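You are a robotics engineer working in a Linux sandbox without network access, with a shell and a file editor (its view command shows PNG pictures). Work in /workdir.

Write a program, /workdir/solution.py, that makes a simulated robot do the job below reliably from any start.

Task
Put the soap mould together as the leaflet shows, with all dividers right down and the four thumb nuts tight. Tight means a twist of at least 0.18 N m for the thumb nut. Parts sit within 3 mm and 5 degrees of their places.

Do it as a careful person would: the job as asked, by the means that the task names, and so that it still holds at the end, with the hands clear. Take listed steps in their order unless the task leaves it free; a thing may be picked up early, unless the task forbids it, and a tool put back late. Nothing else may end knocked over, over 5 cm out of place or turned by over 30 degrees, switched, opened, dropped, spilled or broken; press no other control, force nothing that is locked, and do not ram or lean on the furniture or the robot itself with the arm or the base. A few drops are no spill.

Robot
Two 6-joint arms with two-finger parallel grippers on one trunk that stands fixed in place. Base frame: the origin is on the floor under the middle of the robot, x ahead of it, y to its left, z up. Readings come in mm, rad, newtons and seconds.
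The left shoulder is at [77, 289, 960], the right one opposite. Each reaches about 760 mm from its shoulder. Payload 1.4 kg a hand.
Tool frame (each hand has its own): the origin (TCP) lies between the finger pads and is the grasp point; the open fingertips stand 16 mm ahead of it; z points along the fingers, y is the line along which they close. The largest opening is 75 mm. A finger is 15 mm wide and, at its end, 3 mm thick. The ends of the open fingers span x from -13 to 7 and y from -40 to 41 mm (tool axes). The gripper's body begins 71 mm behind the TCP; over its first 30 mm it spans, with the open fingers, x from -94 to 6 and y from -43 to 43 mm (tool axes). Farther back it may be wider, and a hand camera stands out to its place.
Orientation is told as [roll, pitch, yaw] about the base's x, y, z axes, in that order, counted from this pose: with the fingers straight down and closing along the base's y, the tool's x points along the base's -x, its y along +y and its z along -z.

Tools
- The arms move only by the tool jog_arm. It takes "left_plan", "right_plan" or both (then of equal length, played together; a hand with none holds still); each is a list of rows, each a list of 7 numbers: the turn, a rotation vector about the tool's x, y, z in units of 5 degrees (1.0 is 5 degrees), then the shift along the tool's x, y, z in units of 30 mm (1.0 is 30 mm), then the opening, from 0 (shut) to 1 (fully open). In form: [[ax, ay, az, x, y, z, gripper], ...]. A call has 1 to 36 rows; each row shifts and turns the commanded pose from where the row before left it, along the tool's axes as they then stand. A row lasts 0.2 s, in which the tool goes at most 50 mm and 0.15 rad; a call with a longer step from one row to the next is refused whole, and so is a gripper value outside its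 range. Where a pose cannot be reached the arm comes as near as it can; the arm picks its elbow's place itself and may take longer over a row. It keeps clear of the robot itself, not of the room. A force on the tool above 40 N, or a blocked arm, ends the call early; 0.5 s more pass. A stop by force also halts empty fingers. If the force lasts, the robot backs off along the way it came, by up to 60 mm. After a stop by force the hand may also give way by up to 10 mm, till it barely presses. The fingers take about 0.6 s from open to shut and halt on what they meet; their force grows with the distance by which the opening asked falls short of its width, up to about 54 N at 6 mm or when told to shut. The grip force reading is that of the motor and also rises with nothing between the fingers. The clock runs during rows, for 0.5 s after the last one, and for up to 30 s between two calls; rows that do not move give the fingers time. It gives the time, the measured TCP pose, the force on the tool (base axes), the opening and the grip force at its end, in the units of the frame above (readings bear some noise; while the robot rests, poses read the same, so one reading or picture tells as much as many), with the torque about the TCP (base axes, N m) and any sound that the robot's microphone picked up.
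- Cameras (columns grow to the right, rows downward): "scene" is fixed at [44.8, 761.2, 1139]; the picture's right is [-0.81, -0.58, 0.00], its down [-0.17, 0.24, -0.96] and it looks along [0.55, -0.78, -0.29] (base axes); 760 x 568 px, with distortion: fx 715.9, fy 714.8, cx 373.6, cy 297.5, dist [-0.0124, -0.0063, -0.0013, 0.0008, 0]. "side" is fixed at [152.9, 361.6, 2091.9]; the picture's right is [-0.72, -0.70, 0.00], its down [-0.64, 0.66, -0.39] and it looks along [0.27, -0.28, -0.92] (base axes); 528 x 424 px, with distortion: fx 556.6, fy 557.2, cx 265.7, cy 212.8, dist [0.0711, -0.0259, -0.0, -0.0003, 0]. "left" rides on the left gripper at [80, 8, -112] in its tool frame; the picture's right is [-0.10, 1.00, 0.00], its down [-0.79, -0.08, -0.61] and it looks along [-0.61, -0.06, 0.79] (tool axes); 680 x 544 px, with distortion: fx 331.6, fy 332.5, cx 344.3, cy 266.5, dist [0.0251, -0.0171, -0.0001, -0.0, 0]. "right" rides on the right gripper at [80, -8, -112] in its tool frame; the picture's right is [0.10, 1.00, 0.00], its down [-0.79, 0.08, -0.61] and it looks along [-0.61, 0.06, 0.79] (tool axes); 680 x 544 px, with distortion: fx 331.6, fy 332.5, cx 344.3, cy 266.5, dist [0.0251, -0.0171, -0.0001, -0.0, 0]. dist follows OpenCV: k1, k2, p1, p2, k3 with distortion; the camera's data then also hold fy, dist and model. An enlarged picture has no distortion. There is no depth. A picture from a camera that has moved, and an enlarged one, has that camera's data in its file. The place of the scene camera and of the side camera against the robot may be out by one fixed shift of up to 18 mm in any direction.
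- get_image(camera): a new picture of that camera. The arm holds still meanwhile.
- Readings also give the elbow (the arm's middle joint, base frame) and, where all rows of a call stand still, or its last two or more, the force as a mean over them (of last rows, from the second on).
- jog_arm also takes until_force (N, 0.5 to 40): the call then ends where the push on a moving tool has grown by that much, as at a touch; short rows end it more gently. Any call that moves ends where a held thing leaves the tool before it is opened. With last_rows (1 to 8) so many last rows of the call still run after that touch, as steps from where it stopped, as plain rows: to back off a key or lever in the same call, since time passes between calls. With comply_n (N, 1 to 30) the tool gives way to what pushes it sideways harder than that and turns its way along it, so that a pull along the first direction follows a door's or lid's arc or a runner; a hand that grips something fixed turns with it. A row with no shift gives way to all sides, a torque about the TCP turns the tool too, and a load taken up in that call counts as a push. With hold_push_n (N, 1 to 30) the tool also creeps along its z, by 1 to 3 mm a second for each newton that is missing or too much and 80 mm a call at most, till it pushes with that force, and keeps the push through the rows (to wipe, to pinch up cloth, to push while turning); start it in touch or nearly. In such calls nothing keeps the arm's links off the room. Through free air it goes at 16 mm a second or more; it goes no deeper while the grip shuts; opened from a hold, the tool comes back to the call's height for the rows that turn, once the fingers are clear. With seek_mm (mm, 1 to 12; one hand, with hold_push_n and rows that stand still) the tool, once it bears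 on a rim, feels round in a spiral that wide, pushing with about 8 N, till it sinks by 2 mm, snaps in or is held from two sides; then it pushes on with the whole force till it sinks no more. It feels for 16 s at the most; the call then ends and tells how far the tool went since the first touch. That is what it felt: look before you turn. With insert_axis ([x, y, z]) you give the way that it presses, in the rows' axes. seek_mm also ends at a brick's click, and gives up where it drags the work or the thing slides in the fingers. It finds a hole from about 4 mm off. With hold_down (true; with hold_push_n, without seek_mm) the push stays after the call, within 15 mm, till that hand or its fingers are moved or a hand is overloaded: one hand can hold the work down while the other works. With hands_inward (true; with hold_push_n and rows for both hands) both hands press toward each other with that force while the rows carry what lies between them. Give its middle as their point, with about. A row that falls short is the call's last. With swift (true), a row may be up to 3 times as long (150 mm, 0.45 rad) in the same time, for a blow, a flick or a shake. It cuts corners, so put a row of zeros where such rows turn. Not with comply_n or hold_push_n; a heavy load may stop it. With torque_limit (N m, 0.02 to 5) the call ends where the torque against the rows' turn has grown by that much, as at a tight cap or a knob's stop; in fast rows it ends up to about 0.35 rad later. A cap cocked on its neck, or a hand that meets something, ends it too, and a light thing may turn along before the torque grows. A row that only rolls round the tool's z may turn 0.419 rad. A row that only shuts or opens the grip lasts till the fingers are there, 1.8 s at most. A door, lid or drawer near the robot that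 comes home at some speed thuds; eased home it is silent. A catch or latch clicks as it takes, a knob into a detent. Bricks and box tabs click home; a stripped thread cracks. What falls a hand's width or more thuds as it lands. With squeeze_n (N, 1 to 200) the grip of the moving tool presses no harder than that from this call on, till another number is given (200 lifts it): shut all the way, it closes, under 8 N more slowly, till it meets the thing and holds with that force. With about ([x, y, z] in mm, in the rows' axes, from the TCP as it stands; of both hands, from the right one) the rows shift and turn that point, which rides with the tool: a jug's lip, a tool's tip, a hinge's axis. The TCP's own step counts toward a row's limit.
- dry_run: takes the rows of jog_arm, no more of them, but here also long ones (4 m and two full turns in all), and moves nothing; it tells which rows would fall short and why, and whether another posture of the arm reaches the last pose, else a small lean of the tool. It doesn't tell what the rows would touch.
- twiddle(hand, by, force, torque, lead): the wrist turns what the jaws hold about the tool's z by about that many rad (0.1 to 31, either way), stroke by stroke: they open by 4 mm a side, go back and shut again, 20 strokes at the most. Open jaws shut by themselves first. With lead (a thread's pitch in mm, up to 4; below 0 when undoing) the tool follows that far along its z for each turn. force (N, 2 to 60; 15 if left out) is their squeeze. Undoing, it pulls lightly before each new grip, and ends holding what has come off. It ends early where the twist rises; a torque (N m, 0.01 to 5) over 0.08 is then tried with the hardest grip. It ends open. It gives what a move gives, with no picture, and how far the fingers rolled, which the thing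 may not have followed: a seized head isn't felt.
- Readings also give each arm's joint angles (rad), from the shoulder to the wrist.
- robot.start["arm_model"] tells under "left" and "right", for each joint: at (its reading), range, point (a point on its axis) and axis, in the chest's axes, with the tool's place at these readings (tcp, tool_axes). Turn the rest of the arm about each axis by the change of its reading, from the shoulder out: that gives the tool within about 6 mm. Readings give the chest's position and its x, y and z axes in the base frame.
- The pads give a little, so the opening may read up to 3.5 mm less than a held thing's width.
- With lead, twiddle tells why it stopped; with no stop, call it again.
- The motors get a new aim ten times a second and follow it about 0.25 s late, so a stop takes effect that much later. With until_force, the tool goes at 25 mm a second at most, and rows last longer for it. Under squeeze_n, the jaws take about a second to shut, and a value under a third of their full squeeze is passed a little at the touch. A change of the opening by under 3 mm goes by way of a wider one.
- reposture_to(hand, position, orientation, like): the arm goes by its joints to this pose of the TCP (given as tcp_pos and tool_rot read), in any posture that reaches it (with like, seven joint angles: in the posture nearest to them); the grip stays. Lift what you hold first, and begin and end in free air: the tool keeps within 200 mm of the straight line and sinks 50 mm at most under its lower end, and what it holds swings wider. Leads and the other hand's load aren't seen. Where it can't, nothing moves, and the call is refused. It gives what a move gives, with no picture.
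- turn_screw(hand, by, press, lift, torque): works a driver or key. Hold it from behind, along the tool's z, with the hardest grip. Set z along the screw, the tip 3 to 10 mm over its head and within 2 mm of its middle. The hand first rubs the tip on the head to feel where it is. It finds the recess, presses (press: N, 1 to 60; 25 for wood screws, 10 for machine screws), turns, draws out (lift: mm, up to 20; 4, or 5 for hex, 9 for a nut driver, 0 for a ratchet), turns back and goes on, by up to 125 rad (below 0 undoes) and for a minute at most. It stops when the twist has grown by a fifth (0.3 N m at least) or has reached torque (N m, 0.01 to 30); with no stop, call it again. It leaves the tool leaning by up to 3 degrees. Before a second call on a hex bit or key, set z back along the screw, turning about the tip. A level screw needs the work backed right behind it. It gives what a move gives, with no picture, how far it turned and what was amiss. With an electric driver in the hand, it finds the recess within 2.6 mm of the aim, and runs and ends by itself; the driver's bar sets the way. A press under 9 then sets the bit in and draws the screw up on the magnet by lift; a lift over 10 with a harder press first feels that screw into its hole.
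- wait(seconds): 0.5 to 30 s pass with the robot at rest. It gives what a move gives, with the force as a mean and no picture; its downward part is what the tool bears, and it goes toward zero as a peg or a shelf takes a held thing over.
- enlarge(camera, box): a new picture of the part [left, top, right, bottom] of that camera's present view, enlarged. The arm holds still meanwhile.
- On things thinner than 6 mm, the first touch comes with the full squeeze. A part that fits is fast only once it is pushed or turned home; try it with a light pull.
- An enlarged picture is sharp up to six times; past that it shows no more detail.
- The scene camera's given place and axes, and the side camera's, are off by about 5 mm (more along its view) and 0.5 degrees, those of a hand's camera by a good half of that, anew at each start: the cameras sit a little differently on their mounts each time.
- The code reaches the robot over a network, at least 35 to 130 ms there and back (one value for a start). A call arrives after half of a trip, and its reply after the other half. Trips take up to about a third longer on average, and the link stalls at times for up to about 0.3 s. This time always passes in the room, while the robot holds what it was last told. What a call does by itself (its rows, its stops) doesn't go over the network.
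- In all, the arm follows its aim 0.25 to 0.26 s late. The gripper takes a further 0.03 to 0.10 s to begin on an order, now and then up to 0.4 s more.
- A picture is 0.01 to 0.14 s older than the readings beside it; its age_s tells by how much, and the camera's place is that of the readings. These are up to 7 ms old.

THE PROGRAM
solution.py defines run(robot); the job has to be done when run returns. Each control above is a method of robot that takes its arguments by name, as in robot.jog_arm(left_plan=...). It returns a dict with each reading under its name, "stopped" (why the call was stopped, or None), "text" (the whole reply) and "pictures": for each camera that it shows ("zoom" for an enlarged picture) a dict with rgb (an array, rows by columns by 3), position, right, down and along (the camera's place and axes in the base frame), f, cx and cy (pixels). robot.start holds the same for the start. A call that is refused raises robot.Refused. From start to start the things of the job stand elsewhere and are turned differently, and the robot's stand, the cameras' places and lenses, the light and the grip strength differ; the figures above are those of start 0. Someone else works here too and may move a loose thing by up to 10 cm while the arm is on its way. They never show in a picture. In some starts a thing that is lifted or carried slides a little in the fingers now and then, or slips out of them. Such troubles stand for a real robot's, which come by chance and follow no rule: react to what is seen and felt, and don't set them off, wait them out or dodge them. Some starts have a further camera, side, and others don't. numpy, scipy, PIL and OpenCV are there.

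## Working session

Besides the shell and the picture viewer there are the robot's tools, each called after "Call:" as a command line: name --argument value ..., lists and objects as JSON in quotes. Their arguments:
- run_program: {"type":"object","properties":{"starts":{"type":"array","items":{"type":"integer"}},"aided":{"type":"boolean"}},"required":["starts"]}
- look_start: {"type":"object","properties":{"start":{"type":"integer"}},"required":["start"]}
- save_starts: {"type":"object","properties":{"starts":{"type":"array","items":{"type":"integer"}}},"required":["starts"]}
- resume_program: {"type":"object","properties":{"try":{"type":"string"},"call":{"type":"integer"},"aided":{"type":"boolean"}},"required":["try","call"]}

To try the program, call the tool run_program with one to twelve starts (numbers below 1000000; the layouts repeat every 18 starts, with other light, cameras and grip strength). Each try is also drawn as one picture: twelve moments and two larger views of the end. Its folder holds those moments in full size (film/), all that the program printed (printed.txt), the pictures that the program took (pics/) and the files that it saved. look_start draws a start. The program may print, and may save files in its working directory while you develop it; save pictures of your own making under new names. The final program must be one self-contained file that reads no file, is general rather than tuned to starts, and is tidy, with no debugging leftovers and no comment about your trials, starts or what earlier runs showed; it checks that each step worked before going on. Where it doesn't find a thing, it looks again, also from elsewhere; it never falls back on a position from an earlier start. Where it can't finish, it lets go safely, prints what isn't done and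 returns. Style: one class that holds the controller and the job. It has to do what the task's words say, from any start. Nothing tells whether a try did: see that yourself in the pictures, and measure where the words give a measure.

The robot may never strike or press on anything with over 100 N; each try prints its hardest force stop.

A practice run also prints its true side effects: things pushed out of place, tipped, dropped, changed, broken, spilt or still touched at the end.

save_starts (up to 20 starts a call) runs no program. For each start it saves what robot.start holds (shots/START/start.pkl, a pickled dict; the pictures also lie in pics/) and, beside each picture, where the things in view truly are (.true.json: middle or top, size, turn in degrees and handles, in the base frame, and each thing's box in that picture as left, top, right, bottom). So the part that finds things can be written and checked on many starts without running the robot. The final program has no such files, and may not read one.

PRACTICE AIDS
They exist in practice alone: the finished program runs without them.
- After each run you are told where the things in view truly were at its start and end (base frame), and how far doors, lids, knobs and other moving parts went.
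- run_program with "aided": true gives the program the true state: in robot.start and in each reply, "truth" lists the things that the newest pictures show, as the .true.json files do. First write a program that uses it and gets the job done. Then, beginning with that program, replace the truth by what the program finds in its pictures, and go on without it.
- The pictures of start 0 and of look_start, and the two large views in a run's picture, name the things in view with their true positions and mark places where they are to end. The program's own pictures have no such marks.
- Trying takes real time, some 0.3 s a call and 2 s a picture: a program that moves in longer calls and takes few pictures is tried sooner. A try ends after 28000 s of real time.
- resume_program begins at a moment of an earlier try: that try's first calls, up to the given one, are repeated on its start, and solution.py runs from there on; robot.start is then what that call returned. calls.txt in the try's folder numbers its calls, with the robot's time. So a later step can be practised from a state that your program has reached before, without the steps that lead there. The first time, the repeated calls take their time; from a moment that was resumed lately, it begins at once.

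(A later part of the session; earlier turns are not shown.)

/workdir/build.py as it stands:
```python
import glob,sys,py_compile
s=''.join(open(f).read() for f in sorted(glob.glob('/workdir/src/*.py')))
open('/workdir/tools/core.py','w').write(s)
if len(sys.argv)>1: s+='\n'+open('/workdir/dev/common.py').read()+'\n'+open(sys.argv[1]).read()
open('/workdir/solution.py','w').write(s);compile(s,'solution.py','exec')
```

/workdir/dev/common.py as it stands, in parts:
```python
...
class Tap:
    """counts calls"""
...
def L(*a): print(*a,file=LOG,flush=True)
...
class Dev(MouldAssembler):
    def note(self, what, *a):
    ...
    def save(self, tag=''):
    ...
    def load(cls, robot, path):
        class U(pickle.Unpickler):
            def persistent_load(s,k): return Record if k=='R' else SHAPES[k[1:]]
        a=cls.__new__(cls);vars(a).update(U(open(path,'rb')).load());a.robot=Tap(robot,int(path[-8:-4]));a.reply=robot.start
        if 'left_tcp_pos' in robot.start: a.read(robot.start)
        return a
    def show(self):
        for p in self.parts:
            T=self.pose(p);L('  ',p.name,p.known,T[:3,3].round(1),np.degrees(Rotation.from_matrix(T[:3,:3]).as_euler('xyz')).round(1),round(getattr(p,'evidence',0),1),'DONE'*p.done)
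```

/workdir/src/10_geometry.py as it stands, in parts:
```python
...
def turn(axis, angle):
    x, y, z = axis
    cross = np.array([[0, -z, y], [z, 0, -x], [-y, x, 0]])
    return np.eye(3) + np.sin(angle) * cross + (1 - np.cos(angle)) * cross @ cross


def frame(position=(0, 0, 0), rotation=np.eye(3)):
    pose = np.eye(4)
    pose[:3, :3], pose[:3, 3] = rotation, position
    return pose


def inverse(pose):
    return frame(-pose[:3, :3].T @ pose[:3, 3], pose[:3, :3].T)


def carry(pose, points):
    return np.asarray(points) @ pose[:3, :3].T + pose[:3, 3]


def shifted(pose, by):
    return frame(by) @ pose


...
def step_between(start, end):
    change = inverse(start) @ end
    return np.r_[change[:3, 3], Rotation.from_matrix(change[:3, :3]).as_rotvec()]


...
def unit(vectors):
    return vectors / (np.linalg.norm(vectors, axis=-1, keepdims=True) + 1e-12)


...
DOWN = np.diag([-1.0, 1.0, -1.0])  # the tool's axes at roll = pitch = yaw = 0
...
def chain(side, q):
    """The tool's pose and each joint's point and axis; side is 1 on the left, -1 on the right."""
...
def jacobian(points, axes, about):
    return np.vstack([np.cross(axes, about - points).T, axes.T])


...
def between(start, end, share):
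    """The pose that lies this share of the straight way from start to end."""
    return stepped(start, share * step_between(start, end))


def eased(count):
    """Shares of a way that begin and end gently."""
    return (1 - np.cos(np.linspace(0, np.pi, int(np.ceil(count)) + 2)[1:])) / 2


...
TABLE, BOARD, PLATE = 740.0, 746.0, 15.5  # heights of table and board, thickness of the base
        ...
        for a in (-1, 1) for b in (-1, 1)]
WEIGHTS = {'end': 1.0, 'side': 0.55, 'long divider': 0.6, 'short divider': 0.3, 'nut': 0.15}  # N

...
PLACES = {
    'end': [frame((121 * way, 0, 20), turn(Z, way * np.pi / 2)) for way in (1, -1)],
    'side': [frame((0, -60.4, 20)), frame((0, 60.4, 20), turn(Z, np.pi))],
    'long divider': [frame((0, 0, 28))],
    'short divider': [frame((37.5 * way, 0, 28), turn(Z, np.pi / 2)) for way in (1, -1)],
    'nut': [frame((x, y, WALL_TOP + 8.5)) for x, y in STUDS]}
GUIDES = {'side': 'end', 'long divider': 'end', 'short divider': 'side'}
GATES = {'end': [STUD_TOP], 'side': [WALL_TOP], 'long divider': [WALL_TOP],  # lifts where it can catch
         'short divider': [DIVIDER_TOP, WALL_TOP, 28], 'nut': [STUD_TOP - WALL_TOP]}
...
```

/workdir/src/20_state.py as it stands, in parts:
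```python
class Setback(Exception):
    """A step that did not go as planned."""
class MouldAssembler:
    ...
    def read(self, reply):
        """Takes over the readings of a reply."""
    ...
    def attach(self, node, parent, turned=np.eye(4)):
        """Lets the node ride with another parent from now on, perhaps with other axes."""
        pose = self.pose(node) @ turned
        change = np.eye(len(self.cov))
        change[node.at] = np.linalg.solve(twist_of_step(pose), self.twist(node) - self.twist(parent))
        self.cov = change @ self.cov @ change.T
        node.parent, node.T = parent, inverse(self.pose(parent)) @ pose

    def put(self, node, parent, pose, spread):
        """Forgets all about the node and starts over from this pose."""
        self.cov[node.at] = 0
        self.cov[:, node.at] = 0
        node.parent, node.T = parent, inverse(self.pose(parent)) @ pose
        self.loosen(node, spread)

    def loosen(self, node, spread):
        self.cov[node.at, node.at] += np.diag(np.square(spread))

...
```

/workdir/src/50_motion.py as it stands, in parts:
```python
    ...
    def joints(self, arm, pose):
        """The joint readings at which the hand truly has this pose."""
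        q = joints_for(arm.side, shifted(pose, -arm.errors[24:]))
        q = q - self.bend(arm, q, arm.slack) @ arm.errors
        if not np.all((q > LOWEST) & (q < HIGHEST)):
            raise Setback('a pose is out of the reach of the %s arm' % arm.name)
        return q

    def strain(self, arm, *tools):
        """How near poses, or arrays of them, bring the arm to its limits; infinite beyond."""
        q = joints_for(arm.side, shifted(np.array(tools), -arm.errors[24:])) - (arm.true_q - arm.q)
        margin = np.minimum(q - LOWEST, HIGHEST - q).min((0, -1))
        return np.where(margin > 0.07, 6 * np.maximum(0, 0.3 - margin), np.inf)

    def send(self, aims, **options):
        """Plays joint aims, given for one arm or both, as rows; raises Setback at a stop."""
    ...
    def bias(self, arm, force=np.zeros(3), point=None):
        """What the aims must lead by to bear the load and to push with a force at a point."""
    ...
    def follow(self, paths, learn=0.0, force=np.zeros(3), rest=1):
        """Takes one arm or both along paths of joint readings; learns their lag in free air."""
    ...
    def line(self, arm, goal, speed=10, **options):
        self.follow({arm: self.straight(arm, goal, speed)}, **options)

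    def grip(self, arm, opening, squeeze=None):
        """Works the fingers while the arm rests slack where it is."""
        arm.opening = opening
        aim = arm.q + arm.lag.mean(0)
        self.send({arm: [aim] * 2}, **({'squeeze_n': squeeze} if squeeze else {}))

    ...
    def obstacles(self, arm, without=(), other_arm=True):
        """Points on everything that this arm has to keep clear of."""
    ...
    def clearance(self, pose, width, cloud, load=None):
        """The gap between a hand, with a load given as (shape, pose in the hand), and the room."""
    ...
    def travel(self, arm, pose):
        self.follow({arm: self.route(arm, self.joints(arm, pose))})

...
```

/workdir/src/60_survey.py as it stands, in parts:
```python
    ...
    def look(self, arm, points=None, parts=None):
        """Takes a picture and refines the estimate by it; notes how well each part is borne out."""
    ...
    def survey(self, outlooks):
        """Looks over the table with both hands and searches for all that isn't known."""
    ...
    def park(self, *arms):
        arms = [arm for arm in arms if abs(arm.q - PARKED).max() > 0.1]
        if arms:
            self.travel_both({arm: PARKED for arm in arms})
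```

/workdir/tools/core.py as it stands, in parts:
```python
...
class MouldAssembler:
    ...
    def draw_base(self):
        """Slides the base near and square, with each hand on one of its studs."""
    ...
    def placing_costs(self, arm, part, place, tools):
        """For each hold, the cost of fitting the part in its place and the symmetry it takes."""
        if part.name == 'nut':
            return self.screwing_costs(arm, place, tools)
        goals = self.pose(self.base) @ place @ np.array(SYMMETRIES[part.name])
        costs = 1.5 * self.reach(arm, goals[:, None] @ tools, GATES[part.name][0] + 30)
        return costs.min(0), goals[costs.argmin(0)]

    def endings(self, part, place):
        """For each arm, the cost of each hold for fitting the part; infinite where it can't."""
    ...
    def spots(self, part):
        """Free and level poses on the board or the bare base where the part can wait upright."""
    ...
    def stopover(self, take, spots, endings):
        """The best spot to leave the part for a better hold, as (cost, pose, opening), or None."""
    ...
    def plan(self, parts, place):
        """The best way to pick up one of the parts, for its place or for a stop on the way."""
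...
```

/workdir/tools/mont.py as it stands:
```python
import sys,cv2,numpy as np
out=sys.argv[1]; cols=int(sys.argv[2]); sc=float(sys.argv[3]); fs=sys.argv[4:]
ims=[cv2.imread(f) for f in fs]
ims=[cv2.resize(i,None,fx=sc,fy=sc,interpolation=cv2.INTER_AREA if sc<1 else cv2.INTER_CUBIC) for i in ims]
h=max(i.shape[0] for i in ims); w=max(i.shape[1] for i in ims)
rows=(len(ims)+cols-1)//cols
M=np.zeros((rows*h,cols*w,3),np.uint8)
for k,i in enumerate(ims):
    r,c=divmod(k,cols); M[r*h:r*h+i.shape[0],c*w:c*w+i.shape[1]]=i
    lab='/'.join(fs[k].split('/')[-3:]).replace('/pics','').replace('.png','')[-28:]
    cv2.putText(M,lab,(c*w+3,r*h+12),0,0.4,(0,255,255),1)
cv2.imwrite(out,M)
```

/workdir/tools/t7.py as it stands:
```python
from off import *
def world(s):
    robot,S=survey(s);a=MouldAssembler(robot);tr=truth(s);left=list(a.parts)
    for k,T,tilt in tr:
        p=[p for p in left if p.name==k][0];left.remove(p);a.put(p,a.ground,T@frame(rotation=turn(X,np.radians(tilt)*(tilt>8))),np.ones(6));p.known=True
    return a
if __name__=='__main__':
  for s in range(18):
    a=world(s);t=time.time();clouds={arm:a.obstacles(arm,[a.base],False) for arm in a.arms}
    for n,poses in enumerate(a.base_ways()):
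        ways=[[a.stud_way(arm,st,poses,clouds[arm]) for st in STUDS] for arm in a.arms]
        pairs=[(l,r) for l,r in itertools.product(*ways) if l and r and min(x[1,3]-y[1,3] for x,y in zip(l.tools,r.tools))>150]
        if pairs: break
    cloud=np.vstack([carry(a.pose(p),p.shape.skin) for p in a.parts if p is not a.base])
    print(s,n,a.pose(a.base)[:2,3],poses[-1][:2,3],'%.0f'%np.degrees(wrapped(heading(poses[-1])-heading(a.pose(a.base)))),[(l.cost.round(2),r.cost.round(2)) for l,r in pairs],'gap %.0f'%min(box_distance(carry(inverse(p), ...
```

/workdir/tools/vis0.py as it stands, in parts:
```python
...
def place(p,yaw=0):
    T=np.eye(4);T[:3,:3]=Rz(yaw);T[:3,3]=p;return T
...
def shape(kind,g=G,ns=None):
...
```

```bash
cd /workdir/tools && (python3 t9.py 2 3 4 5 6 7 8 9 > /tmp/a.txt 2>&1 & python3 t9.py 10 11 12 13 14 15 16 17 > /tmp/b.txt 2>&1; wait); cat /tmp/a.txt /tmp/b.txt | grep -v "short\|long d.*c0"
```

```text
== layout 2 [431.  -2.]
   end [431. 119.] r x18 z7 lean-36 roll0 op40 c1.3 0.4s
   end [ 431. -123.] r x0 z7 lean0 roll0 op40 c0.0 0.2s
   side [491.  -2.] l x0 z7 lean-24 roll0 op30 c0.6 0.6s
   side [371.  -2.] l x98 z13 lean-36 roll0 op30 c3.7 | @[ 506. -232.  766.] | r x0 z7 lean0 roll0 op30 c0.0 1.9s
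== layout 3 [471.66  20.31]
   end [ 470. -101.] r x0 z7 lean12 roll-6 op41 c0.7 0.3s
   end [474. 141.] r x0 z7 lean-48 roll-18 op44 c2.5 0.7s
   side [411.  21.] l x0 z7 lean0 roll0 op30 c0.2 0.4s
   side [532.  19.] l x56 z7 lean-36 roll0 op30 c2.1 0.8s
== layout 4 [419.66 -10.31]
   end [ 422. -131.] r x0 z7 lean24 roll0 op40 c0.6 0.3s
   end [418. 111.] r x-18 z7 lean-36 roll18 op44 c2.6 0.8s
   side [359. -11.] l x0 z7 lean0 roll0 op30 c0.0 0.8s
   side [480.  -9.] NONE 1.8s
== layout 5 [431.   8.]
   end [431. 129.] r x0 z7 lean-36 roll6 op41 c1.6 0.3s
   end [ 431. -113.] r x0 z7 lean0 roll-18 op44 c1.3 0.2s
   side [491.   8.] l x0 z7 lean-24 roll0 op30 c0.8 0.5s
   side [371.   8.] l x0 z7 lean0 roll-12 op33 c0.8 0.4s
== layout 6 [399.66  50.96]
   end [398. -70.] r x0 z7 lean0 roll0 op40 c0.0 0.4s
   end [402. 172.] r x0 z7 lean36 roll0 op40 c2.5 | @[400.  51. 782.] | l x0 z7 lean0 roll0 op40 c0.0 1.4s
   side [339.  52.] l x0 z7 lean0 roll0 op30 c0.0 0.5s
   side [460.  50.] l x0 z7 lean-24 roll-12 op33 c1.5 0.4s
== layout 7 [425.66 -42.31]
   end [ 428. -163.] r x0 z7 lean0 roll0 op40 c0.0 0.3s
   end [424.  79.] r x0 z7 lean-24 roll12 op43 c1.5 0.3s
   side [365. -43.] l x0 z7 lean12 roll0 op30 c0.3 0.5s
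   side [486. -41.] l x-18 z7 lean0 roll-12 op33 c4.0 | @[435. 268. 766.] | l x0 z7 lean-36 roll0 op30 c0.9 1.9s
== layout 8 [431.  68.]
   end [431. 189.] r x0 z7 lean0 roll0 op40 c2.0 | @[391.  33. 782.] | l x0 z7 lean0 roll0 op40 c0.0 2.2s
   end [431. -53.] r x0 z7 lean12 roll0 op40 c0.3 0.3s
   side [491.  68.] l x0 z7 lean-12 roll0 op30 c0.4 0.4s
   side [371.  68.] l x-18 z13 lean48 roll0 op30 c2.1 1.2s
== layout 9 [400.  47.]
   end [400. -74.] r x0 z7 lean0 roll0 op40 c0.0 0.4s
   end [400. 168.] r x0 z7 lean-48 roll0 op40 c1.3 0.3s
   side [340.  47.] l x0 z7 lean0 roll0 op30 c0.0 0.5s
   side [460.  47.] l x0 z7 lean24 roll0 op30 c2.6 | @[403. 317. 766.] | l x0 z7 lean-12 roll0 op30 c0.3 1.8s
== layout 10 [400.36  58.15]
   end [402. -63.] r x0 z7 lean12 roll0 op40 c0.3 0.4s
   end [398. 179.] r x0 z7 lean-48 roll0 op40 c1.3 0.2s
   side [340.  57.] l x0 z7 lean0 roll0 op30 c0.0 0.5s
   side [461.  59.] l x0 z7 lean-12 roll0 op30 c0.3 0.4s
== layout 11 [435.36  17.31]
   end [ 433. -104.] r x0 z7 lean12 roll0 op40 c0.3 0.3s
   end [437. 138.] r x0 z7 lean-48 roll-6 op41 c1.7 0.3s
   side [375.  18.] l x0 z7 lean0 roll0 op24 c0.0 0.5s
   side [496.  16.] l x0 z7 lean-36 roll18 op34 c2.2 0.9s
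== layout 12 [400. -12.]
   end [ 400. -133.] r x0 z7 lean0 roll0 op40 c0.0 0.3s
   end [400. 109.] r x0 z7 lean-24 roll6 op41 c1.3 0.3s
   side [340. -12.] l x0 z7 lean0 roll0 op30 c0.0 0.5s
   side [460. -12.] l x18 z7 lean48 roll0 op30 c4.7 | @[396. 278. 766.] | l x18 z7 lean-12 roll0 op30 c0.7 2.2s
== layout 13 [478.49  33.69]
   end [481. -87.] r x0 z7 lean12 roll0 op30 c0.9 0.3s
   end [476. 155.] r x36 z7 lean-48 roll-6 op41 c2.4 0.7s
   side [418.  33.] l x0 z7 lean0 roll-6 op31 c0.5 0.6s
   side [539.  35.] l x0 z13 lean-36 roll-12 op23 c2.6 1.8s
== layout 14 [400.  81.]
   end [400. -40.] r x0 z7 lean0 roll0 op40 c0.0 0.4s
   end [400. 202.] r x0 z7 lean48 roll0 op40 c2.6 | @[440.  81. 782.] | l x0 z7 lean0 roll0 op40 c0.0 1.4s
   side [340.  81.] l x0 z7 lean0 roll0 op30 c0.0 0.5s
   side [460.  81.] l x0 z7 lean0 roll0 op30 c0.3 0.3s
== layout 15 [469.  66.]
   end [469. -55.] r x0 z7 lean12 roll12 op43 c1.5 0.4s
   end [469. 187.] r x0 z7 lean-12 roll0 op40 c2.5 | @[469.  -4. 782.] | l x0 z7 lean-12 roll0 op40 c0.3 1.3s
   side [409.  66.] l x0 z7 lean0 roll-6 op31 c0.6 0.4s
   side [529.  66.] l x0 z7 lean-24 roll-42 op34 c4.3 0.7s
== layout 16 [400.  58.]
   end [400. -63.] r x0 z7 lean36 roll0 op40 c0.9 0.4s
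   end [400. 179.] r x0 z7 lean-48 roll0 op40 c1.3 0.2s
   side [340.  58.] l x0 z7 lean0 roll0 op30 c0.0 0.5s
   side [460.  58.] l x0 z7 lean-48 roll0 op30 c1.5 0.4s
== layout 17 [431.  58.]
   end [431. -63.] r x0 z7 lean12 roll0 op40 c0.3 0.3s
   end [431. 179.] r x0 z7 lean0 roll12 op43 c3.0 | @[391.  58. 782.] | l x0 z7 lean0 roll0 op40 c0.0 1.4s
   side [371.  58.] l x0 z7 lean0 roll0 op30 c0.0 0.5s
   side [491.  58.] l x0 z7 lean36 roll0 op30 c2.9 | @[446. 378. 766.] | l x0 z7 lean-12 roll0 op30 c0.5 1.8s
```

```bash
cd /workdir && cat > src/85_handling.py <<'EOF'

    # ------------------------------------------------------------------------ picking up and putting down

    def confirm(self, arm, part):
        """Looks whether a part is still where it was; if not, it has to be searched for."""
        pose = self.pose(part)
        self.loosen(part, [0.7, 0.7, 0.2, 0.01, 0.003, 0.01])
        view = self.look(arm)
        share, count = view.seen[part]
        if share < 0.5 or count < 10:
            part.known = False
            raise Setback('the %s is not where it was' % part.name)
        if np.linalg.norm(step_between(pose, self.pose(part))[3:]) > 1:
            raise Setback('the %s lies the other way round' % part.name)

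    def in_hand(self, arm, pose, along, across):
        """Sets the held part's pose, which the pads fix but for a slide and a turn between them."""
        part = arm.holding
        closing = np.eye(3)[abs(pose[1, :3]).argmax()]
        if part.name == 'nut':
            closing = np.zeros(3)
        self.put(part, arm, arm.T @ pose, np.r_[np.where(closing, 0.5, along), np.where(closing, across, 0.02)])

    def check_hold(self, arm):
        """Looks at the part in the hand, which may have slid or dropped."""
        part = arm.holding
        if abs(arm.width - arm.take.width) < 4.5:
            for along, across in ((2.5, 0.05), (6, 0.2)):
                self.in_hand(arm, part.T, along, across)
                share, count = self.look(arm).seen[part]
                if share > 0.55 and count > 10:
                    return
        self.note('lost', arm.width)
        raise Setback('the %s has slipped' % part.name)

    def pick(self, take):
        arm, part = take.arm, take.part
        self.park(self.other(arm))
        arm.opening = take.opening
        self.travel(arm, self.pose(part) @ take.on_part @ frame(-45 * Z))
        self.confirm(arm, part)
        self.line(arm, self.pose(part) @ take.on_part, 8, learn=0.6)
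        self.grip(arm, 0, 7 if take.roll else 200)
        self.note('gripped', arm.width, step_between(self.pose(part) @ take.on_part, arm.T))
        if not -4.5 < arm.width - take.width < 3 + 30 * abs(take.roll):
            self.withdraw(arm, take.opening)
            part.known = False
            raise Setback('the hand missed the %s' % part.name)
        arm.holding, arm.take = part, take
        self.in_hand(arm, inverse(take.hold), 2.5, 0.05)
        self.line(arm, shifted(arm.T, (30 if part.place is None else 65) * Z), 8)
        part.place, part.done = None, False
        if take.roll:
            self.grip(arm, 0, 200)
        self.check_hold(arm)
        self.note('picked', arm.width, step_between(inverse(take.hold), part.T))

    def withdraw(self, arm, opening):
        arm.holding = None
        self.grip(arm, opening)
        self.line(arm, arm.T @ frame(-45 * Z), 14)

    def set_down(self, arm, spot, opening):
        part = arm.holding
        self.travel(arm, shifted(spot, 28 * Z) @ inverse(part.T))
        self.check_hold(arm)
        self.line(arm, shifted(spot, -2 * Z) @ inverse(part.T), 7)
        pose = frame([*self.pose(part)[:2, 3], spot[2, 3]], spot[:3, :3])
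        self.put(part, self.ground, pose, [2, 2, 0.5, 0.01, 0.01, 0.03])
        self.withdraw(arm, opening)
        self.confirm(arm, part)

    # ------------------------------------------------------------------------ fitting the bars

    def watch(self, arm, point):
        """Posts a free hand so that its camera sees a point past the working hand."""
        cloud = self.obstacles(arm)
        cloud = np.vstack([cloud, cloud[cloud[:, 2] > BOARD + 80] - 45 * Z])
        for away, lean, azimuth in itertools.product((140, 180, 230, 290), (0.6, 0.8, 1.0), (1.0, 1.3, 0.7)):
            pose = frame(point, turn(Z, -arm.side * azimuth) @ turn(Y, -lean) @ DOWN) @ frame(-away * Z)
            if self.strain(arm, pose) < 1 and self.clearance(pose, 0, cloud) > 20:
                arm.opening = 0
                self.travel(arm, pose)
                return True
        return False

    def feet(self, part, pose):
        """The two ends of a bar's lower edge."""
        length, _, height = part.shape.size
        return carry(pose, [(way * (length / 2 - 3), 0, -height / 2) for way in (1, -1)])

    def target(self, part):
        """Where a part has to go, given where the parts that guide it truly stand on the base."""
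        guides = [other for other in self.kit if other.done and other.name == GUIDES.get(part.name)]
        feet = self.feet(part, part.place)
        for guide in guides:
            near = np.linalg.norm(feet - guide.place[:3, 3], axis=1).argmin()
            feet[near] = carry(guide.T @ inverse(guide.place), feet[near])
        along = feet[0] - feet[1]
        return self.pose(self.base) @ frame([*feet.mean(0)[:2], part.place[2, 3]],
                                            turn(Z, np.arctan2(along[1], along[0])))

    def offsets(self, part):
        """How far each foot is from its place: along the part, across it and upward."""
        target = self.target(part)
        return (self.feet(part, self.pose(part)) - self.feet(part, target)) @ target[:3, :3]

    def lower(self, arm, lift, speed, **options):
        """Takes the held part to a height over its place, getting right above it early on."""
        part = arm.holding
        goal = shifted(self.target(part), lift * Z) @ inverse(part.T)
        drop = arm.T[2, 3] - goal[2, 3]
        poses = [shifted(between(arm.T, shifted(goal, drop * Z), min(1, 3 * share)), -share * drop * Z)
                 for share in eased(1.5 * abs(drop) / speed + 1)]
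        self.follow({arm: [self.joints(arm, pose) for pose in poses]}, **options)
        self.note('lowered', lift, self.offsets(part).round(1).tolist())

    def inspect(self, arm, watcher):
        """Looks at the held part and its guides, which a touch may have shifted."""
        part = arm.holding
        near = [self.base, part] + [other for other in self.kit if other.done]
        self.loosen(self.base, [0.3, 0.3, 0, 0, 0, 0.002])
        for other in near[2:]:
            self.loosen(other, [0.1, 0.1, 0.02, 0.001, 0, 0.0005])
        self.in_hand(arm, part.T, 0.6, 0.02)
        self.look(arm, parts=near)
        self.note('own', self.offsets(part).round(1).tolist())
        if watcher:
            bounds = np.vstack([carry(pose, part.shape.corners * 1.2) for pose in (self.pose(part), self.target(part))])
            self.look(watcher, bounds, near)
            self.note('both', self.offsets(part).round(1).tolist())
        return self.offsets(part)

    def shove(self, arm, point, move, gate):
        """Slides a caught part sideways by about this much while pressing it lightly down."""
        part, start, way = arm.holding, arm.T, unit(move)
        lever = carry(inverse(arm.T), point)
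        columns = jacobian(*chain(arm.side, arm.q)[1:], carry(chain(arm.side, arm.q)[0], lever))[:3]
        signs = np.sign((0.4 * way - Z) @ columns)
        signs[[0, 3, 4, 5]] = np.sign(way @ columns)[[0, 3, 4, 5]]
        begin = arm.q
        for push in np.arange(0.3, 3.5, 0.3):
            lag = np.where(signs > 0, *arm.lag)
            lag[[0, 5]] = arm.lag.mean(0)[[0, 5]]
            aim = begin + lag + self.bias(arm, push * way - 1.5 * Z, carry(chain(arm.side, arm.q)[0], lever))
            self.send({arm: [aim]})
            moved = carry(arm.T, lever) - carry(start, lever)
            self.note('shove', round(push, 1), (moved @ way).round(1), moved.round(1))
            if moved[2] < -2 or moved @ way > np.linalg.norm(move):
                break

    def insert(self, arm, place, goal):
        """Lowers the held bar into its place past each edge on which it may catch."""
        part, gates = arm.holding, GATES[arm.holding.name]
        self.attach(part, arm, inverse(goal) @ self.pose(self.base) @ place)
        part.place, watcher = place, self.other(arm)
        self.travel(arm, shifted(self.target(part), (gates[0] + 30) * Z) @ inverse(part.T))
        self.check_hold(arm)
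        self.lower(arm, gates[0] + 13, 4, learn=0.9)
        if not self.watch(watcher, self.target(part)[:3, 3]):
            watcher = None
        self.inspect(arm, watcher)
        self.save('hover')
        for gate in gates:
            self.lower(arm, gate - 6, 3)
            for attempt in range(6):
                offsets = self.inspect(arm, watcher)
                caught = offsets[:, 2] > gate - 2
                if not caught.any():
                    break
                self.save('caught')
                move = -self.target(part)[:3, :2] @ offsets[caught, :2].mean(0)
                self.shove(arm, self.feet(part, self.pose(part))[caught].mean(0), move, gate)
            else:
                self.lower(arm, gates[0] + 13, 6)
                raise Setback('the %s does not go in' % part.name)
        outward = self.pose(self.base)[:3, :3] @ (unit(place[:3, 3] * [1, 1, 0]) + X * (part.name != 'end'))
        self.lower(arm, -5, 7, force=1.2 * outward * (part.name != 'short divider'))
        self.inspect(arm, watcher)
        self.attach(part, self.base)
        self.withdraw(arm, arm.take.width + 14)
        self.loosen(part, [0.5, 0.5, 0.5, 0.01, 0.005, 0.005])
        self.look(arm)
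        self.note('released', self.offsets(part).round(1).tolist(), step_between(place, part.T))
        part.done = abs(self.offsets(part)).max() < 2

    # ------------------------------------------------------------------------ the job

    def deliver(self, arm, place):
        """Brings the held part to its place, or to a spot from where it can be held better."""
        part = arm.holding
        cost, goal = self.placing_costs(arm, part, place, inverse(part.T)[None])
        if arm.take.direct and cost[0] < np.inf:
            return self.insert(arm, place, goal[0])
        arm.take.hold = inverse(part.T)
        stop = self.stopover(arm.take, self.spots(part), self.endings(part, place))
        if stop is None:
            raise Setback('there is no room for the %s' % part.name)
        self.set_down(arm, *stop[1:])

    def advance(self):
        """Does the next thing that the leaflet asks for; tells whether there was one."""
        for kind, places in PLACES.items():
            parts = [part for part in self.kit if part.name == kind]
            places = [place for place in places if not any(part.done and part.place is place for part in parts)]
            if places:
                break
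        else:
            return False
        holders = [arm for arm in self.arms if arm.holding]
        if holders:
            self.deliver(holders[0], self.intended)
            return True
        parts = [part for part in parts if part.known and not part.done]
        if not parts:
            self.survey([0, 1, 2, 3])
            return True
        self.intended = min(places, key=lambda place: carry(self.pose(self.base), place[:3, 3]) @ [-0.1, 1, 0])
        take = self.plan(parts, self.intended)
        if take is None:
            raise Setback('the %s cannot be reached' % kind)
        self.note('plan', kind, take.arm, take.direct, round(take.cost, 1), take.roll, (take.hold @ [0, 0, 8, 1])[:3], np.arcsin(take.hold[0, 2]))
        self.pick(take)
        return True
EOF
cat > dev/e2.py <<'EOF'
def steps(a,until):
    bad=0
    while bad<3 and not until(a):
        try:
            a.advance();a.save('step')
        except Setback as e:
            L('SETBACK',e);print('setback',e);bad+=1;a.save('setback')
    a.show();print('calls',a.robot.n)
def run(robot):
    a=Dev(Tap(robot))
    a.survey([0,1,2,3]);a.show();a.save('survey')
    a.draw_base();a.save('base')
    steps(a,lambda a:sum(p.done for p in a.kit)>=2)
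EOF
python3 build.py dev/e2.py
```

```text
(no output)
```

Call:
run_program --starts '[1]'

```text
start 1: the program crashed; ended at 181 s after 84 calls; force stops 0; side effects: none; picture: runs/013_start1/film.png
truly, at the start (base frame, mm): mould base middle [477.0, 75.0, 779.0], turned -90.0 degrees; mould end middle [694.0, -196.0, 764.0], turned 160.0 degrees; mould side middle [680.0, 426.0, 764.0], turned 59.0 degrees; short divider middle [406.0, 318.0, 774.0], turned -90.0 degrees; mould end middle [419.0, -387.0, 764.0], turned 67.0 degrees; mould side middle [546.0, 373.0, 766.0], turned -90.0 degrees; short divider middle [406.0, -162.0, 774.0], turned -90.0 degrees; long divider middle [486.0, 373.0, 774.0], turned -90.0 degrees; thumb nut middle [495.0, -112.0, 755.0], turned -46.0 degrees; thumb nut middle [476.0, -187.0, 755.0], turned -90.0 degrees; thumb nut middle [476.0, -247.0, 755.0], turned -90.0 degrees; thumb nut middle [622.0, -313.0, 755.0], turned -131.0 degrees; mould kit board middle [506.0, 78.0, 752.0], turned -90.0 degrees
truly, at the end (base frame, mm): mould base middle [436.0, 58.0, 779.0], turned -90.0 degrees; mould end middle [435.0, 180.0, 782.0], turned 0.0 degrees; mould side middle [680.0, 426.0, 764.0], turned 59.0 degrees; short divider middle [406.0, 318.0, 774.0], turned -90.0 degrees; mould end middle [436.0, -64.0, 782.0], turned 180.0 degrees; mould side middle [546.0, 373.0, 766.0], turned -90.0 degrees; short divider middle [406.0, -162.0, 774.0], turned -90.0 degrees; long divider middle [486.0, 373.0, 774.0], turned -90.0 degrees; thumb nut middle [495.0, -112.0, 755.0], turned -46.0 degrees; thumb nut middle [476.0, -187.0, 755.0], turned -90.0 degrees; thumb nut middle [476.0, -247.0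, 755.0], turned -90.0 degrees; thumb nut middle [622.0, -313.0, 755.0], turned -131.0 degrees; mould kit board middle [506.0, 78.0, 752.0], turned -90.0 degrees; soap mould leaflet middle [767.0, 80.0, 873.0], turned -88.0 degrees
Traceback (most recent call last):
  File "solution.py", line 1705, in run
    steps(a,lambda a:sum(p.done for p in a.kit)>=2)
    ~~~~~^^^^^^^^^^^^^^^^^^^^^^^^^^^^^^^^^^^^^^^^^^
  File "solution.py", line 1700, in steps
    a.show();print('calls',a.robot.n)
    ~~~~~~^^
  File "solution.py", line 1691, in show
    T=self.pose(p);L('  ',p.name,p.known,T[:3,3].round(1),np.degrees(Rotation.from_matrix(T[:3,:3]).as_euler('xyz')).round(1),round(getattr(p,'evidence',0),1),'DONE'*p.done)
                                                                                                                                                               ~~~~~~^~~~~~~
TypeError: can't multiply sequence by non-int of type 'numpy.bool'
```

```bash
cd /workdir && sed -n '/saved base/,$p' runs/013_start1/log.txt | cut -c1-200
```

```text
25 saved base
25 57.0 plan end right True 0.3 0.0 [ 0. -0. -7.] -0.20943951023931956
26 61.9   go l 15 [ 0 11  6 -6  1  3] [-233 -250   13  156  -23  -88] [ 0.5  0.  -4. ]
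28 70.5   go r 25 [-3 -5 -1  3  0  0] [-416    3  123 -106   68  707] [ 0.  -1.2  2. ]
29 70.5 look right 
30 73.5   go r 10 [-4 -5  8 -4 -2  1] [-10  31  20 -57   2  -8] [-1.6 -0.9  0.1]
31 74.5 gripped 21.8 [ 1.55  1.7  -1.84 -0.   -0.   -0.  ]
32 76.7   go r 7 [-1  6 -4  5  2 -1] [  0 -24 -17  41   0   0] [-0.7 -0.6 -1.2]
33 76.7 look right en 0.94/104
33 76.7 picked 21.8 [-1.51 -0.07 -0.04  0.01 -0.    0.  ]
33 saved step
35 85.7   go r 27 [-4  3 -5  9  4  0] [ 249  288 -143 -202  -20 -326] [ 0.6 -2.7 -0.4]
36 85.7 look right ba 0.97/255 en 0.93/103
37 89.0   go r 10 [ 3  2 -3 10 -2 -2] [  0   7  16 -23   0   0] [-2.6  0.4 -0.4]
37 89.0 lowered 62.5 [[1.8, 1.1, 64.0], [1.8, 1.3, 62.4]]
38 94.6   go l 24 [ -1  -1   2 -14  -3   3] [ 313  146  271 -752 -125  -49] [ 1.4 -1.3  2.3]
39 94.6 look right ba 0.98/235 en 0.95/104
39 94.6 own [[0.3, 0.9, 60.9], [0.3, 0.8, 60.6]]
40 94.6 look left ba 0.92/177 en 0.92/135
40 94.6 both [[0.6, 1.2, 60.8], [0.6, 1.0, 60.0]]
40 saved hover
41 98.1   go r 11 [ 0  5 -6  3 -4  0] [  0   9  15 -24   0   0] [ 0.1  1.  -0.5]
41 98.1 lowered 43.5 [[-0.5, -0.7, 44.0], [-0.5, -0.6, 43.8]]
42 98.1 look right ba 0.98/218 en 0.96/103
42 98.1 own [[-1.0, -0.4, 44.2], [-1.0, -0.3, 44.1]]
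43 98.1 look left ba 0.93/178 en 0.86/145
43 98.1 both [[-0.8, -0.1, 44.1], [-0.8, -0.2, 44.0]]
44 101.9   go r 13 [  0   9   6 -14  -7   0] [  0  37  31 -67   0   0] [-0.8  1.  -4.8]
44 101.9 lowered -5 [[0.7, -1.2, 0.1], [0.7, -1.0, -0.6]]
45 101.9 look right ba 0.98/170 en 0.93/92
45 101.9 own [[0.9, -1.3, 0.3], [0.9, -1.2, -0.2]]
46 101.9 look left ba 0.88/122 en 0.84/162
46 101.9 both [[0.8, -1.4, 0.4], [0.8, -1.1, 0.0]]
48 105.2   go r 6 [ 1 -1  2 -5  0 -1] [  3 -23  -9  32   1   3] [0.2 0.5 0.1]
49 105.2 look right ba 0.98/239
49 105.2 released [[0.7, -0.8, 0.2], [0.7, -0.9, -0.0]] [ 0.67 -0.91  0.08  0.   -0.    0.  ]
49 saved step
49 105.2 plan end right False 2.6 0.0 [ 0. -0. -7.] -0.8377580409572782
50 111.9   go l 24 [ 7 14 -1  2  1  0] [-313 -141 -271  742  125   52] [ 0.4 -1.7 -2.9]
51 115.6   go r 14 [ 6  3 16 -6  2  2] [ -31  217  -36 -236   35  -12] [-4.4  2.6 -6.9]
52 115.6 look right 
53 118.8   go r 11 [-2  6  2 -2 -2 -5] [-13  85 -97  15  -6 -13] [-1.2 -1.2 -4.3]
54 119.8 gripped 21.6 [-4.99  1.46 -2.62  0.   -0.01  0.01]
55 122.0   go r 7 [ -1 -11  -3   6   0   0] [  0 -17 -14  31   0   0] [ 1.2 -0.1  7.1]
56 122.0 look right bo 0.06/16 en 0.87/77
56 122.0 picked 21.6 [-0.21  0.01  3.34 -0.    0.01 -0.  ]
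56 saved step
57 128.8   go r 26 [ -1   0  -5 -11  -4   4] [ 317   11  403 -490 -323 -315] [2.2 2.6 3.6]
58 128.8 look right ba 0.97/142 en 0.88/78
59 131.6   go r 8 [ 1  3  4 -8  5  2] [  1  22   4 -30  -2   2] [-0.3 -0.3 -2. ]
61 134.6   go r 6 [ 1 -3  0  5  5  5] [ -5 -42  37   6  -3  -3] [-0.3 -0.3  0.9]
62 134.6 look right ba 0.96/225 si 0.60/97
62 saved step
62 134.6 plan end left True 0.0 0.0 [ 0. -0. -7.] 0.0
63 141.1   go r 25 [ 5 18 11  2  4  5] [-426 -337  -11  690  103   19] [-2.1  1.1 -7. ]
64 147.5   go l 23 [-3  2  1  2 -1 -2] [ 309  359 -143 -113   15 -678] [-0.6  1.5 -1.1]
65 147.5 look left ba 0.94/286
66 150.5   go l 10 [ 3 -1  6 -3  2 -2] [ -1  31  17 -46   0  -3] [-1.2 -0.2 -0.6]
67 151.5 gripped 21.8 [-0.25  1.26 -0.58 -0.   -0.   -0.  ]
68 153.7   go l 7 [-2 -4  3 -6 -2  0] [  0 -18 -19  37   0   0] [ 1.  -0.2  1. ]
69 153.7 look left ba 0.95/245 en 0.94/76
69 153.7 picked 21.8 [-0.66  0.21 -0.01 -0.    0.01 -0.  ]
69 saved step
70 161.0   go l 21 [ 0  3  3  1  2 -4] [-130   75 -149   75   -1  940] [-1.2  0.7 -1.6]
71 161.0 look left ba 0.97/235 en 0.96/81
72 164.1   go l 10 [ 3  3 -3  6  1  7] [  0   6  17 -23   0   0] [-1.2 -1.  -0.2]
72 164.1 lowered 62.5 [[-1.3, -1.1, 62.9], [-1.3, -0.6, 63.8]]
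73 170.2   go r 26 [ 2 -7 -3 -4  3 -1] [ 425  231  160 -768  -71   19] [1.3 1.9 5.2]
74 170.2 look left ba 0.98/205 en 0.97/79
74 170.2 own [[0.1, -1.3, 62.3], [0.1, -1.3, 62.7]]
75 170.2 look right ba 0.94/175 en 0.92/132
75 170.2 both [[0.1, -1.3, 62.8], [0.1, -1.0, 62.5]]
75 saved hover
76 173.7   go l 12 [-4  1 -7  3  1 -5] [  0   8  15 -23   0   0] [1.7 1.4 1. ]
76 173.7 lowered 43.5 [[1.3, 0.1, 42.7], [1.3, -0.7, 42.2]]
77 173.7 look left ba 0.98/197 en 0.97/81
77 173.7 own [[1.1, -0.0, 42.5], [1.1, -1.4, 42.5]]
78 173.7 look right ba 0.94/179 en 0.95/143
78 173.7 both [[1.0, 0.1, 42.5], [1.0, -1.0, 42.4]]
79 177.5   go l 13 [  0  11   1 -13  -6   1] [  0  33  29 -62   0   0] [ 0.4 -1.2 -5.1]
79 177.5 lowered -5 [[0.4, -1.4, -0.2], [0.4, -1.3, 0.2]]
80 177.5 look left ba 0.99/155 en 0.94/79
80 177.5 own [[0.5, -0.6, -1.4], [0.5, -1.3, 0.6]]
81 177.5 look right ba 0.93/125 en 0.93/161
81 177.5 both [[0.8, -0.9, -0.1], [0.8, -1.3, -0.1]]
83 180.8   go l 6 [-2  5  1 -1  0 -7] [  0 -13 -23  36   0   0] [-0.3  1.3 -2. ]
84 180.8 look left ba 0.96/219
84 180.8 released [[0.9, -0.9, -0.4], [0.9, -1.4, -0.3]] [ 0.9  -0.96 -0.34 -0.01  0.    0.  ]
84 saved step
   board True [498.4  69.3 745.7] [ -0.1  -0.1 -91. ] 0 
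   base True [427.6  50.5 761.8] [ 0.1  0.1 88.8] 0 
```

```bash
cd /workdir && sed -i "s/'DONE'\*p.done/'DONE'*bool(p.done)/" dev/common.py && r=runs/013_start1 && python3 tools/mont.py v/m.jpg 2 1 $r/o0039_r.jpg $r/o0040_l.jpg $r/o0080_l.jpg $r/o0081_r.jpg
```

```text
(no output)
```

View /workdir/v/m.jpg

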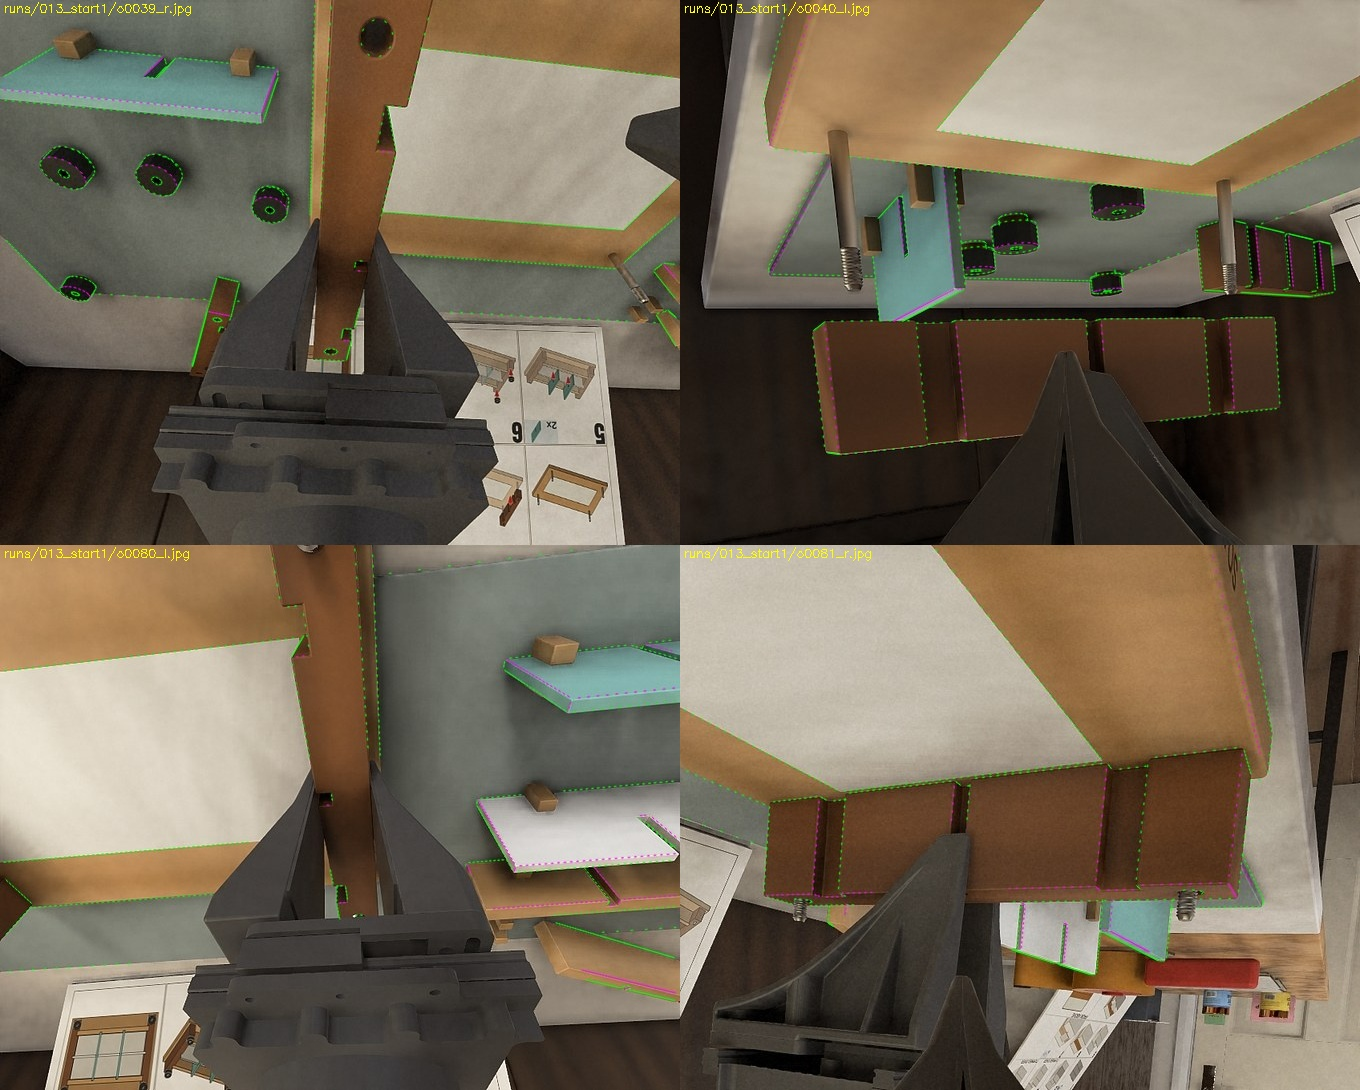

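```bash
cd /workdir && cat >> dev/common.py <<'EOF'
def steps(a,until,limit=3):
    bad=0
    while bad<limit and not until(a):
        try:
            if not a.advance(): break
            a.save('step')
        except Setback as e:
            L('SETBACK',e);print('setback',a.robot.n,e);bad+=1;a.save('setback')
    a.show();print('calls',a.robot.n)
EOF
cat > dev/e3.py <<'EOF'
def run(robot):
    a=Dev.load(robot,'/workdir/runs/013_start1/state0084.pkl')
    for p in a.kit:
        if p.place is not None: p.place=min(PLACES[p.name],key=lambda q:abs(q-p.place).sum())
    steps(a,lambda a:sum(p.done for p in a.kit)>=7)
EOF
python3 - <<'EOF'
p='/workdir/dev/common.py';s=open(p).read()
s=s.replace("        if 'left_tcp_pos' in robot.start","        for p in a.kit:\n            if p.place is not None: p.place=min(PLACES[p.name],key=lambda q:abs(q-p.place).sum())\n        if hasattr(a,'intended'): a.intended=min(sum(PLACES.values(),[]),key=lambda q:abs(q-a.intended).sum())\n        if 'left_tcp_pos' in robot.start")
open(p,'w').write(s)
EOF
python3 build.py dev/e3.py
```

```text
(no output)
```

Call:
resume_program --try "013_start1" --call 84

```text
start 1: the program ran to its end; ended at 211 s after 18 calls; force stops 0; side effects: sm side1 is still touched; picture: runs/014_start1/film.png
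truly, at the start (base frame, mm): mould base middle [477.0, 75.0, 779.0], turned -90.0 degrees; mould end middle [694.0, -196.0, 764.0], turned 160.0 degrees; mould side middle [680.0, 426.0, 764.0], turned 59.0 degrees; short divider middle [406.0, 318.0, 774.0], turned -90.0 degrees; mould end middle [419.0, -387.0, 764.0], turned 67.0 degrees; mould side middle [546.0, 373.0, 766.0], turned -90.0 degrees; short divider middle [406.0, -162.0, 774.0], turned -90.0 degrees; long divider middle [486.0, 373.0, 774.0], turned -90.0 degrees; thumb nut middle [495.0, -112.0, 755.0], turned -46.0 degrees; thumb nut middle [476.0, -187.0, 755.0], turned -90.0 degrees; thumb nut middle [476.0, -247.0, 755.0], turned -90.0 degrees; thumb nut middle [622.0, -313.0, 755.0], turned -131.0 degrees; mould kit board middle [506.0, 78.0, 752.0], turned -90.0 degrees
truly, at the end (base frame, mm): mould base middle [431.0, 59.0, 779.0], turned -89.0 degrees; mould end middle [429.0, 181.0, 782.0], turned 1.0 degrees; mould side middle [676.0, 428.0, 764.0], turned 57.0 degrees; short divider middle [399.0, 318.0, 774.0], turned -89.0 degrees; mould end middle [433.0, -63.0, 782.0], turned -179.0 degrees; mould side middle [493.0, 59.0, 840.0], turned -90.0 degrees; short divider middle [404.0, -162.0, 774.0], turned -89.0 degrees; long divider middle [479.0, 374.0, 774.0], turned -89.0 degrees; thumb nut middle [492.0, -111.0, 755.0], turned -46.0 degrees; thumb nut middle [474.0, -186.0, 755.0], turned -89.0 degrees; thumb nut middle [475.0, -246.0, 755.0], turned -89.0 degrees; thumb nut middle [621.0, -310.0, 755.0], turned -130.0 degrees; mould kit board middle [502.0, 79.0, 752.0], turned -89.0 degrees; soap mould leaflet middle [767.0, 80.0, 873.0], turned -88.0 degrees
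setback 96 the side has slipped
setback 99 the side has slipped
setback 102 the side has slipped
calls 102
```

```bash
cd /workdir && cat runs/014_start1/log.txt | cut -c1-200; r=runs/014_start1; ls $r
```

```text
84 180.8 plan side left True 1.6 -0.10471975511965978 [0. 0. 7.] -0.20943951023931956
85 187.4   go r 26 [ 5 15 -2  2  3  9] [-422 -226 -156  766   74  -18] [ 0.5  1.  -2.9]
86 192.9   go l 23 [ 4  7 -6 -2 -3  0] [-185  110  -68  -73 -101 -839] [ 1.7 -2.  -1.5]
87 192.9 look left ba 0.84/29
88 196.2   go l 11 [  0   7 -10  -1  -3  -1] [  7  39  11 -49   0   7] [ 2.6  0.  -0.6]
89 197.8 gripped 13.0 [ 2.54  0.44 -2.1  -0.01  0.   -0.  ]
90 200.5   go l 7 [  0 -11  -4   5   8   0] [  0 -15 -20  35   0   0] [1.7 1.5 6.3]
92 201.5 look left ba 0.93/17 si 0.53/64
93 201.5 look left ba 0.92/17 si 0.61/64
93 201.5 picked 11.2 [-2.15  0.02 -0.61  0.02 -0.    0.01]
93 saved step
94 206.9   go l 19 [-4  0 -6  4 -2  0] [ 383  158 -225   30   32  388] [1.  1.2 1.2]
95 206.9 look left bo 0.67/36 ba 0.68/174 si 0.34/65
96 206.9 look left bo 0.71/36 ba 0.71/174 si 0.45/64
96 206.9 lost 11.2
SETBACK the side has slipped
96 saved setback
97 209.1   go l 4 [  2 -10   9  -5  -4   4] [ -3  -7  12  -9 -11  -2] [-1.  -1.6  2.5]
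98 209.1 look left bo 0.46/43 ba 0.83/176 si 0.50/65
99 209.1 look left bo 0.49/43 ba 0.88/176 si 0.50/65
99 209.1 lost 11.2
SETBACK the side has slipped
99 saved setback
100 211.0   go l 3 [  2 -13  17 -10  -4   2] [-1 -5  6 -4 -6 -1] [-1.1 -1.3  2.1]
101 211.0 look left bo 0.48/42 ba 0.89/176 si 0.50/64
102 211.0 look left bo 0.53/42 ba 0.90/176 si 0.51/64
102 211.0 lost 11.2
SETBACK the side has slipped
102 saved setback
   board True [499.3  72.4 745.7] [ -0.1  -0.1 -91. ] 0 
   base True [428.3  53.6 761.9] [ 0.1  0.1 88.8] 0 
   end True [426.6 -68.3 781.9] [ 0.1  0.  -1.2] 200.7 DONE
   end True [429.9 175.6 781.5] [ -0.6  -0.1 178.9] 291.6 DONE
   side True [679.7 417.  762.9] [-177.    2.   58.] 65.2 
   side True [490.   54.1 848.4] [ 0.4 -1.7 89.3] 132.9 
   long divider True [484.3 367.4 773.9] [ 0.4  0.1 89.1] 181.9 
   short divider True [ 395.2 -165.8  774.4] [-0.1 -0.  89.1] 116.3 
   short divider True [403.4 313.8 773.9] [-0.  0. 89.] 170.7 
   nut True [ 464.6 -191.9  754.4] [0.5 1.6 0.2] 65.6 
   nut True [ 485.  -117.5  754. ] [-0.2  2.4  0.2] 51.4 
   nut True [ 463.6 -252.   754.4] [0.6 1.3 0.2] 52.0 
   nut True [ 608.9 -321.   753.7] [0.4 1.9 0.2] 34.7 
calls.txt
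film
film.png
follows.pkl
log.txt
o0087_l.jpg
o0092_l.jpg
o0093_l.jpg
o0095_l.jpg
o0096_l.jpg
o0098_l.jpg
o0099_l.jpg
o0101_l.jpg
o0102_l.jpg
pics
printed.txt
solution.py
state0093.pkl
state0096.pkl
state0099.pkl
state0102.pkl
```

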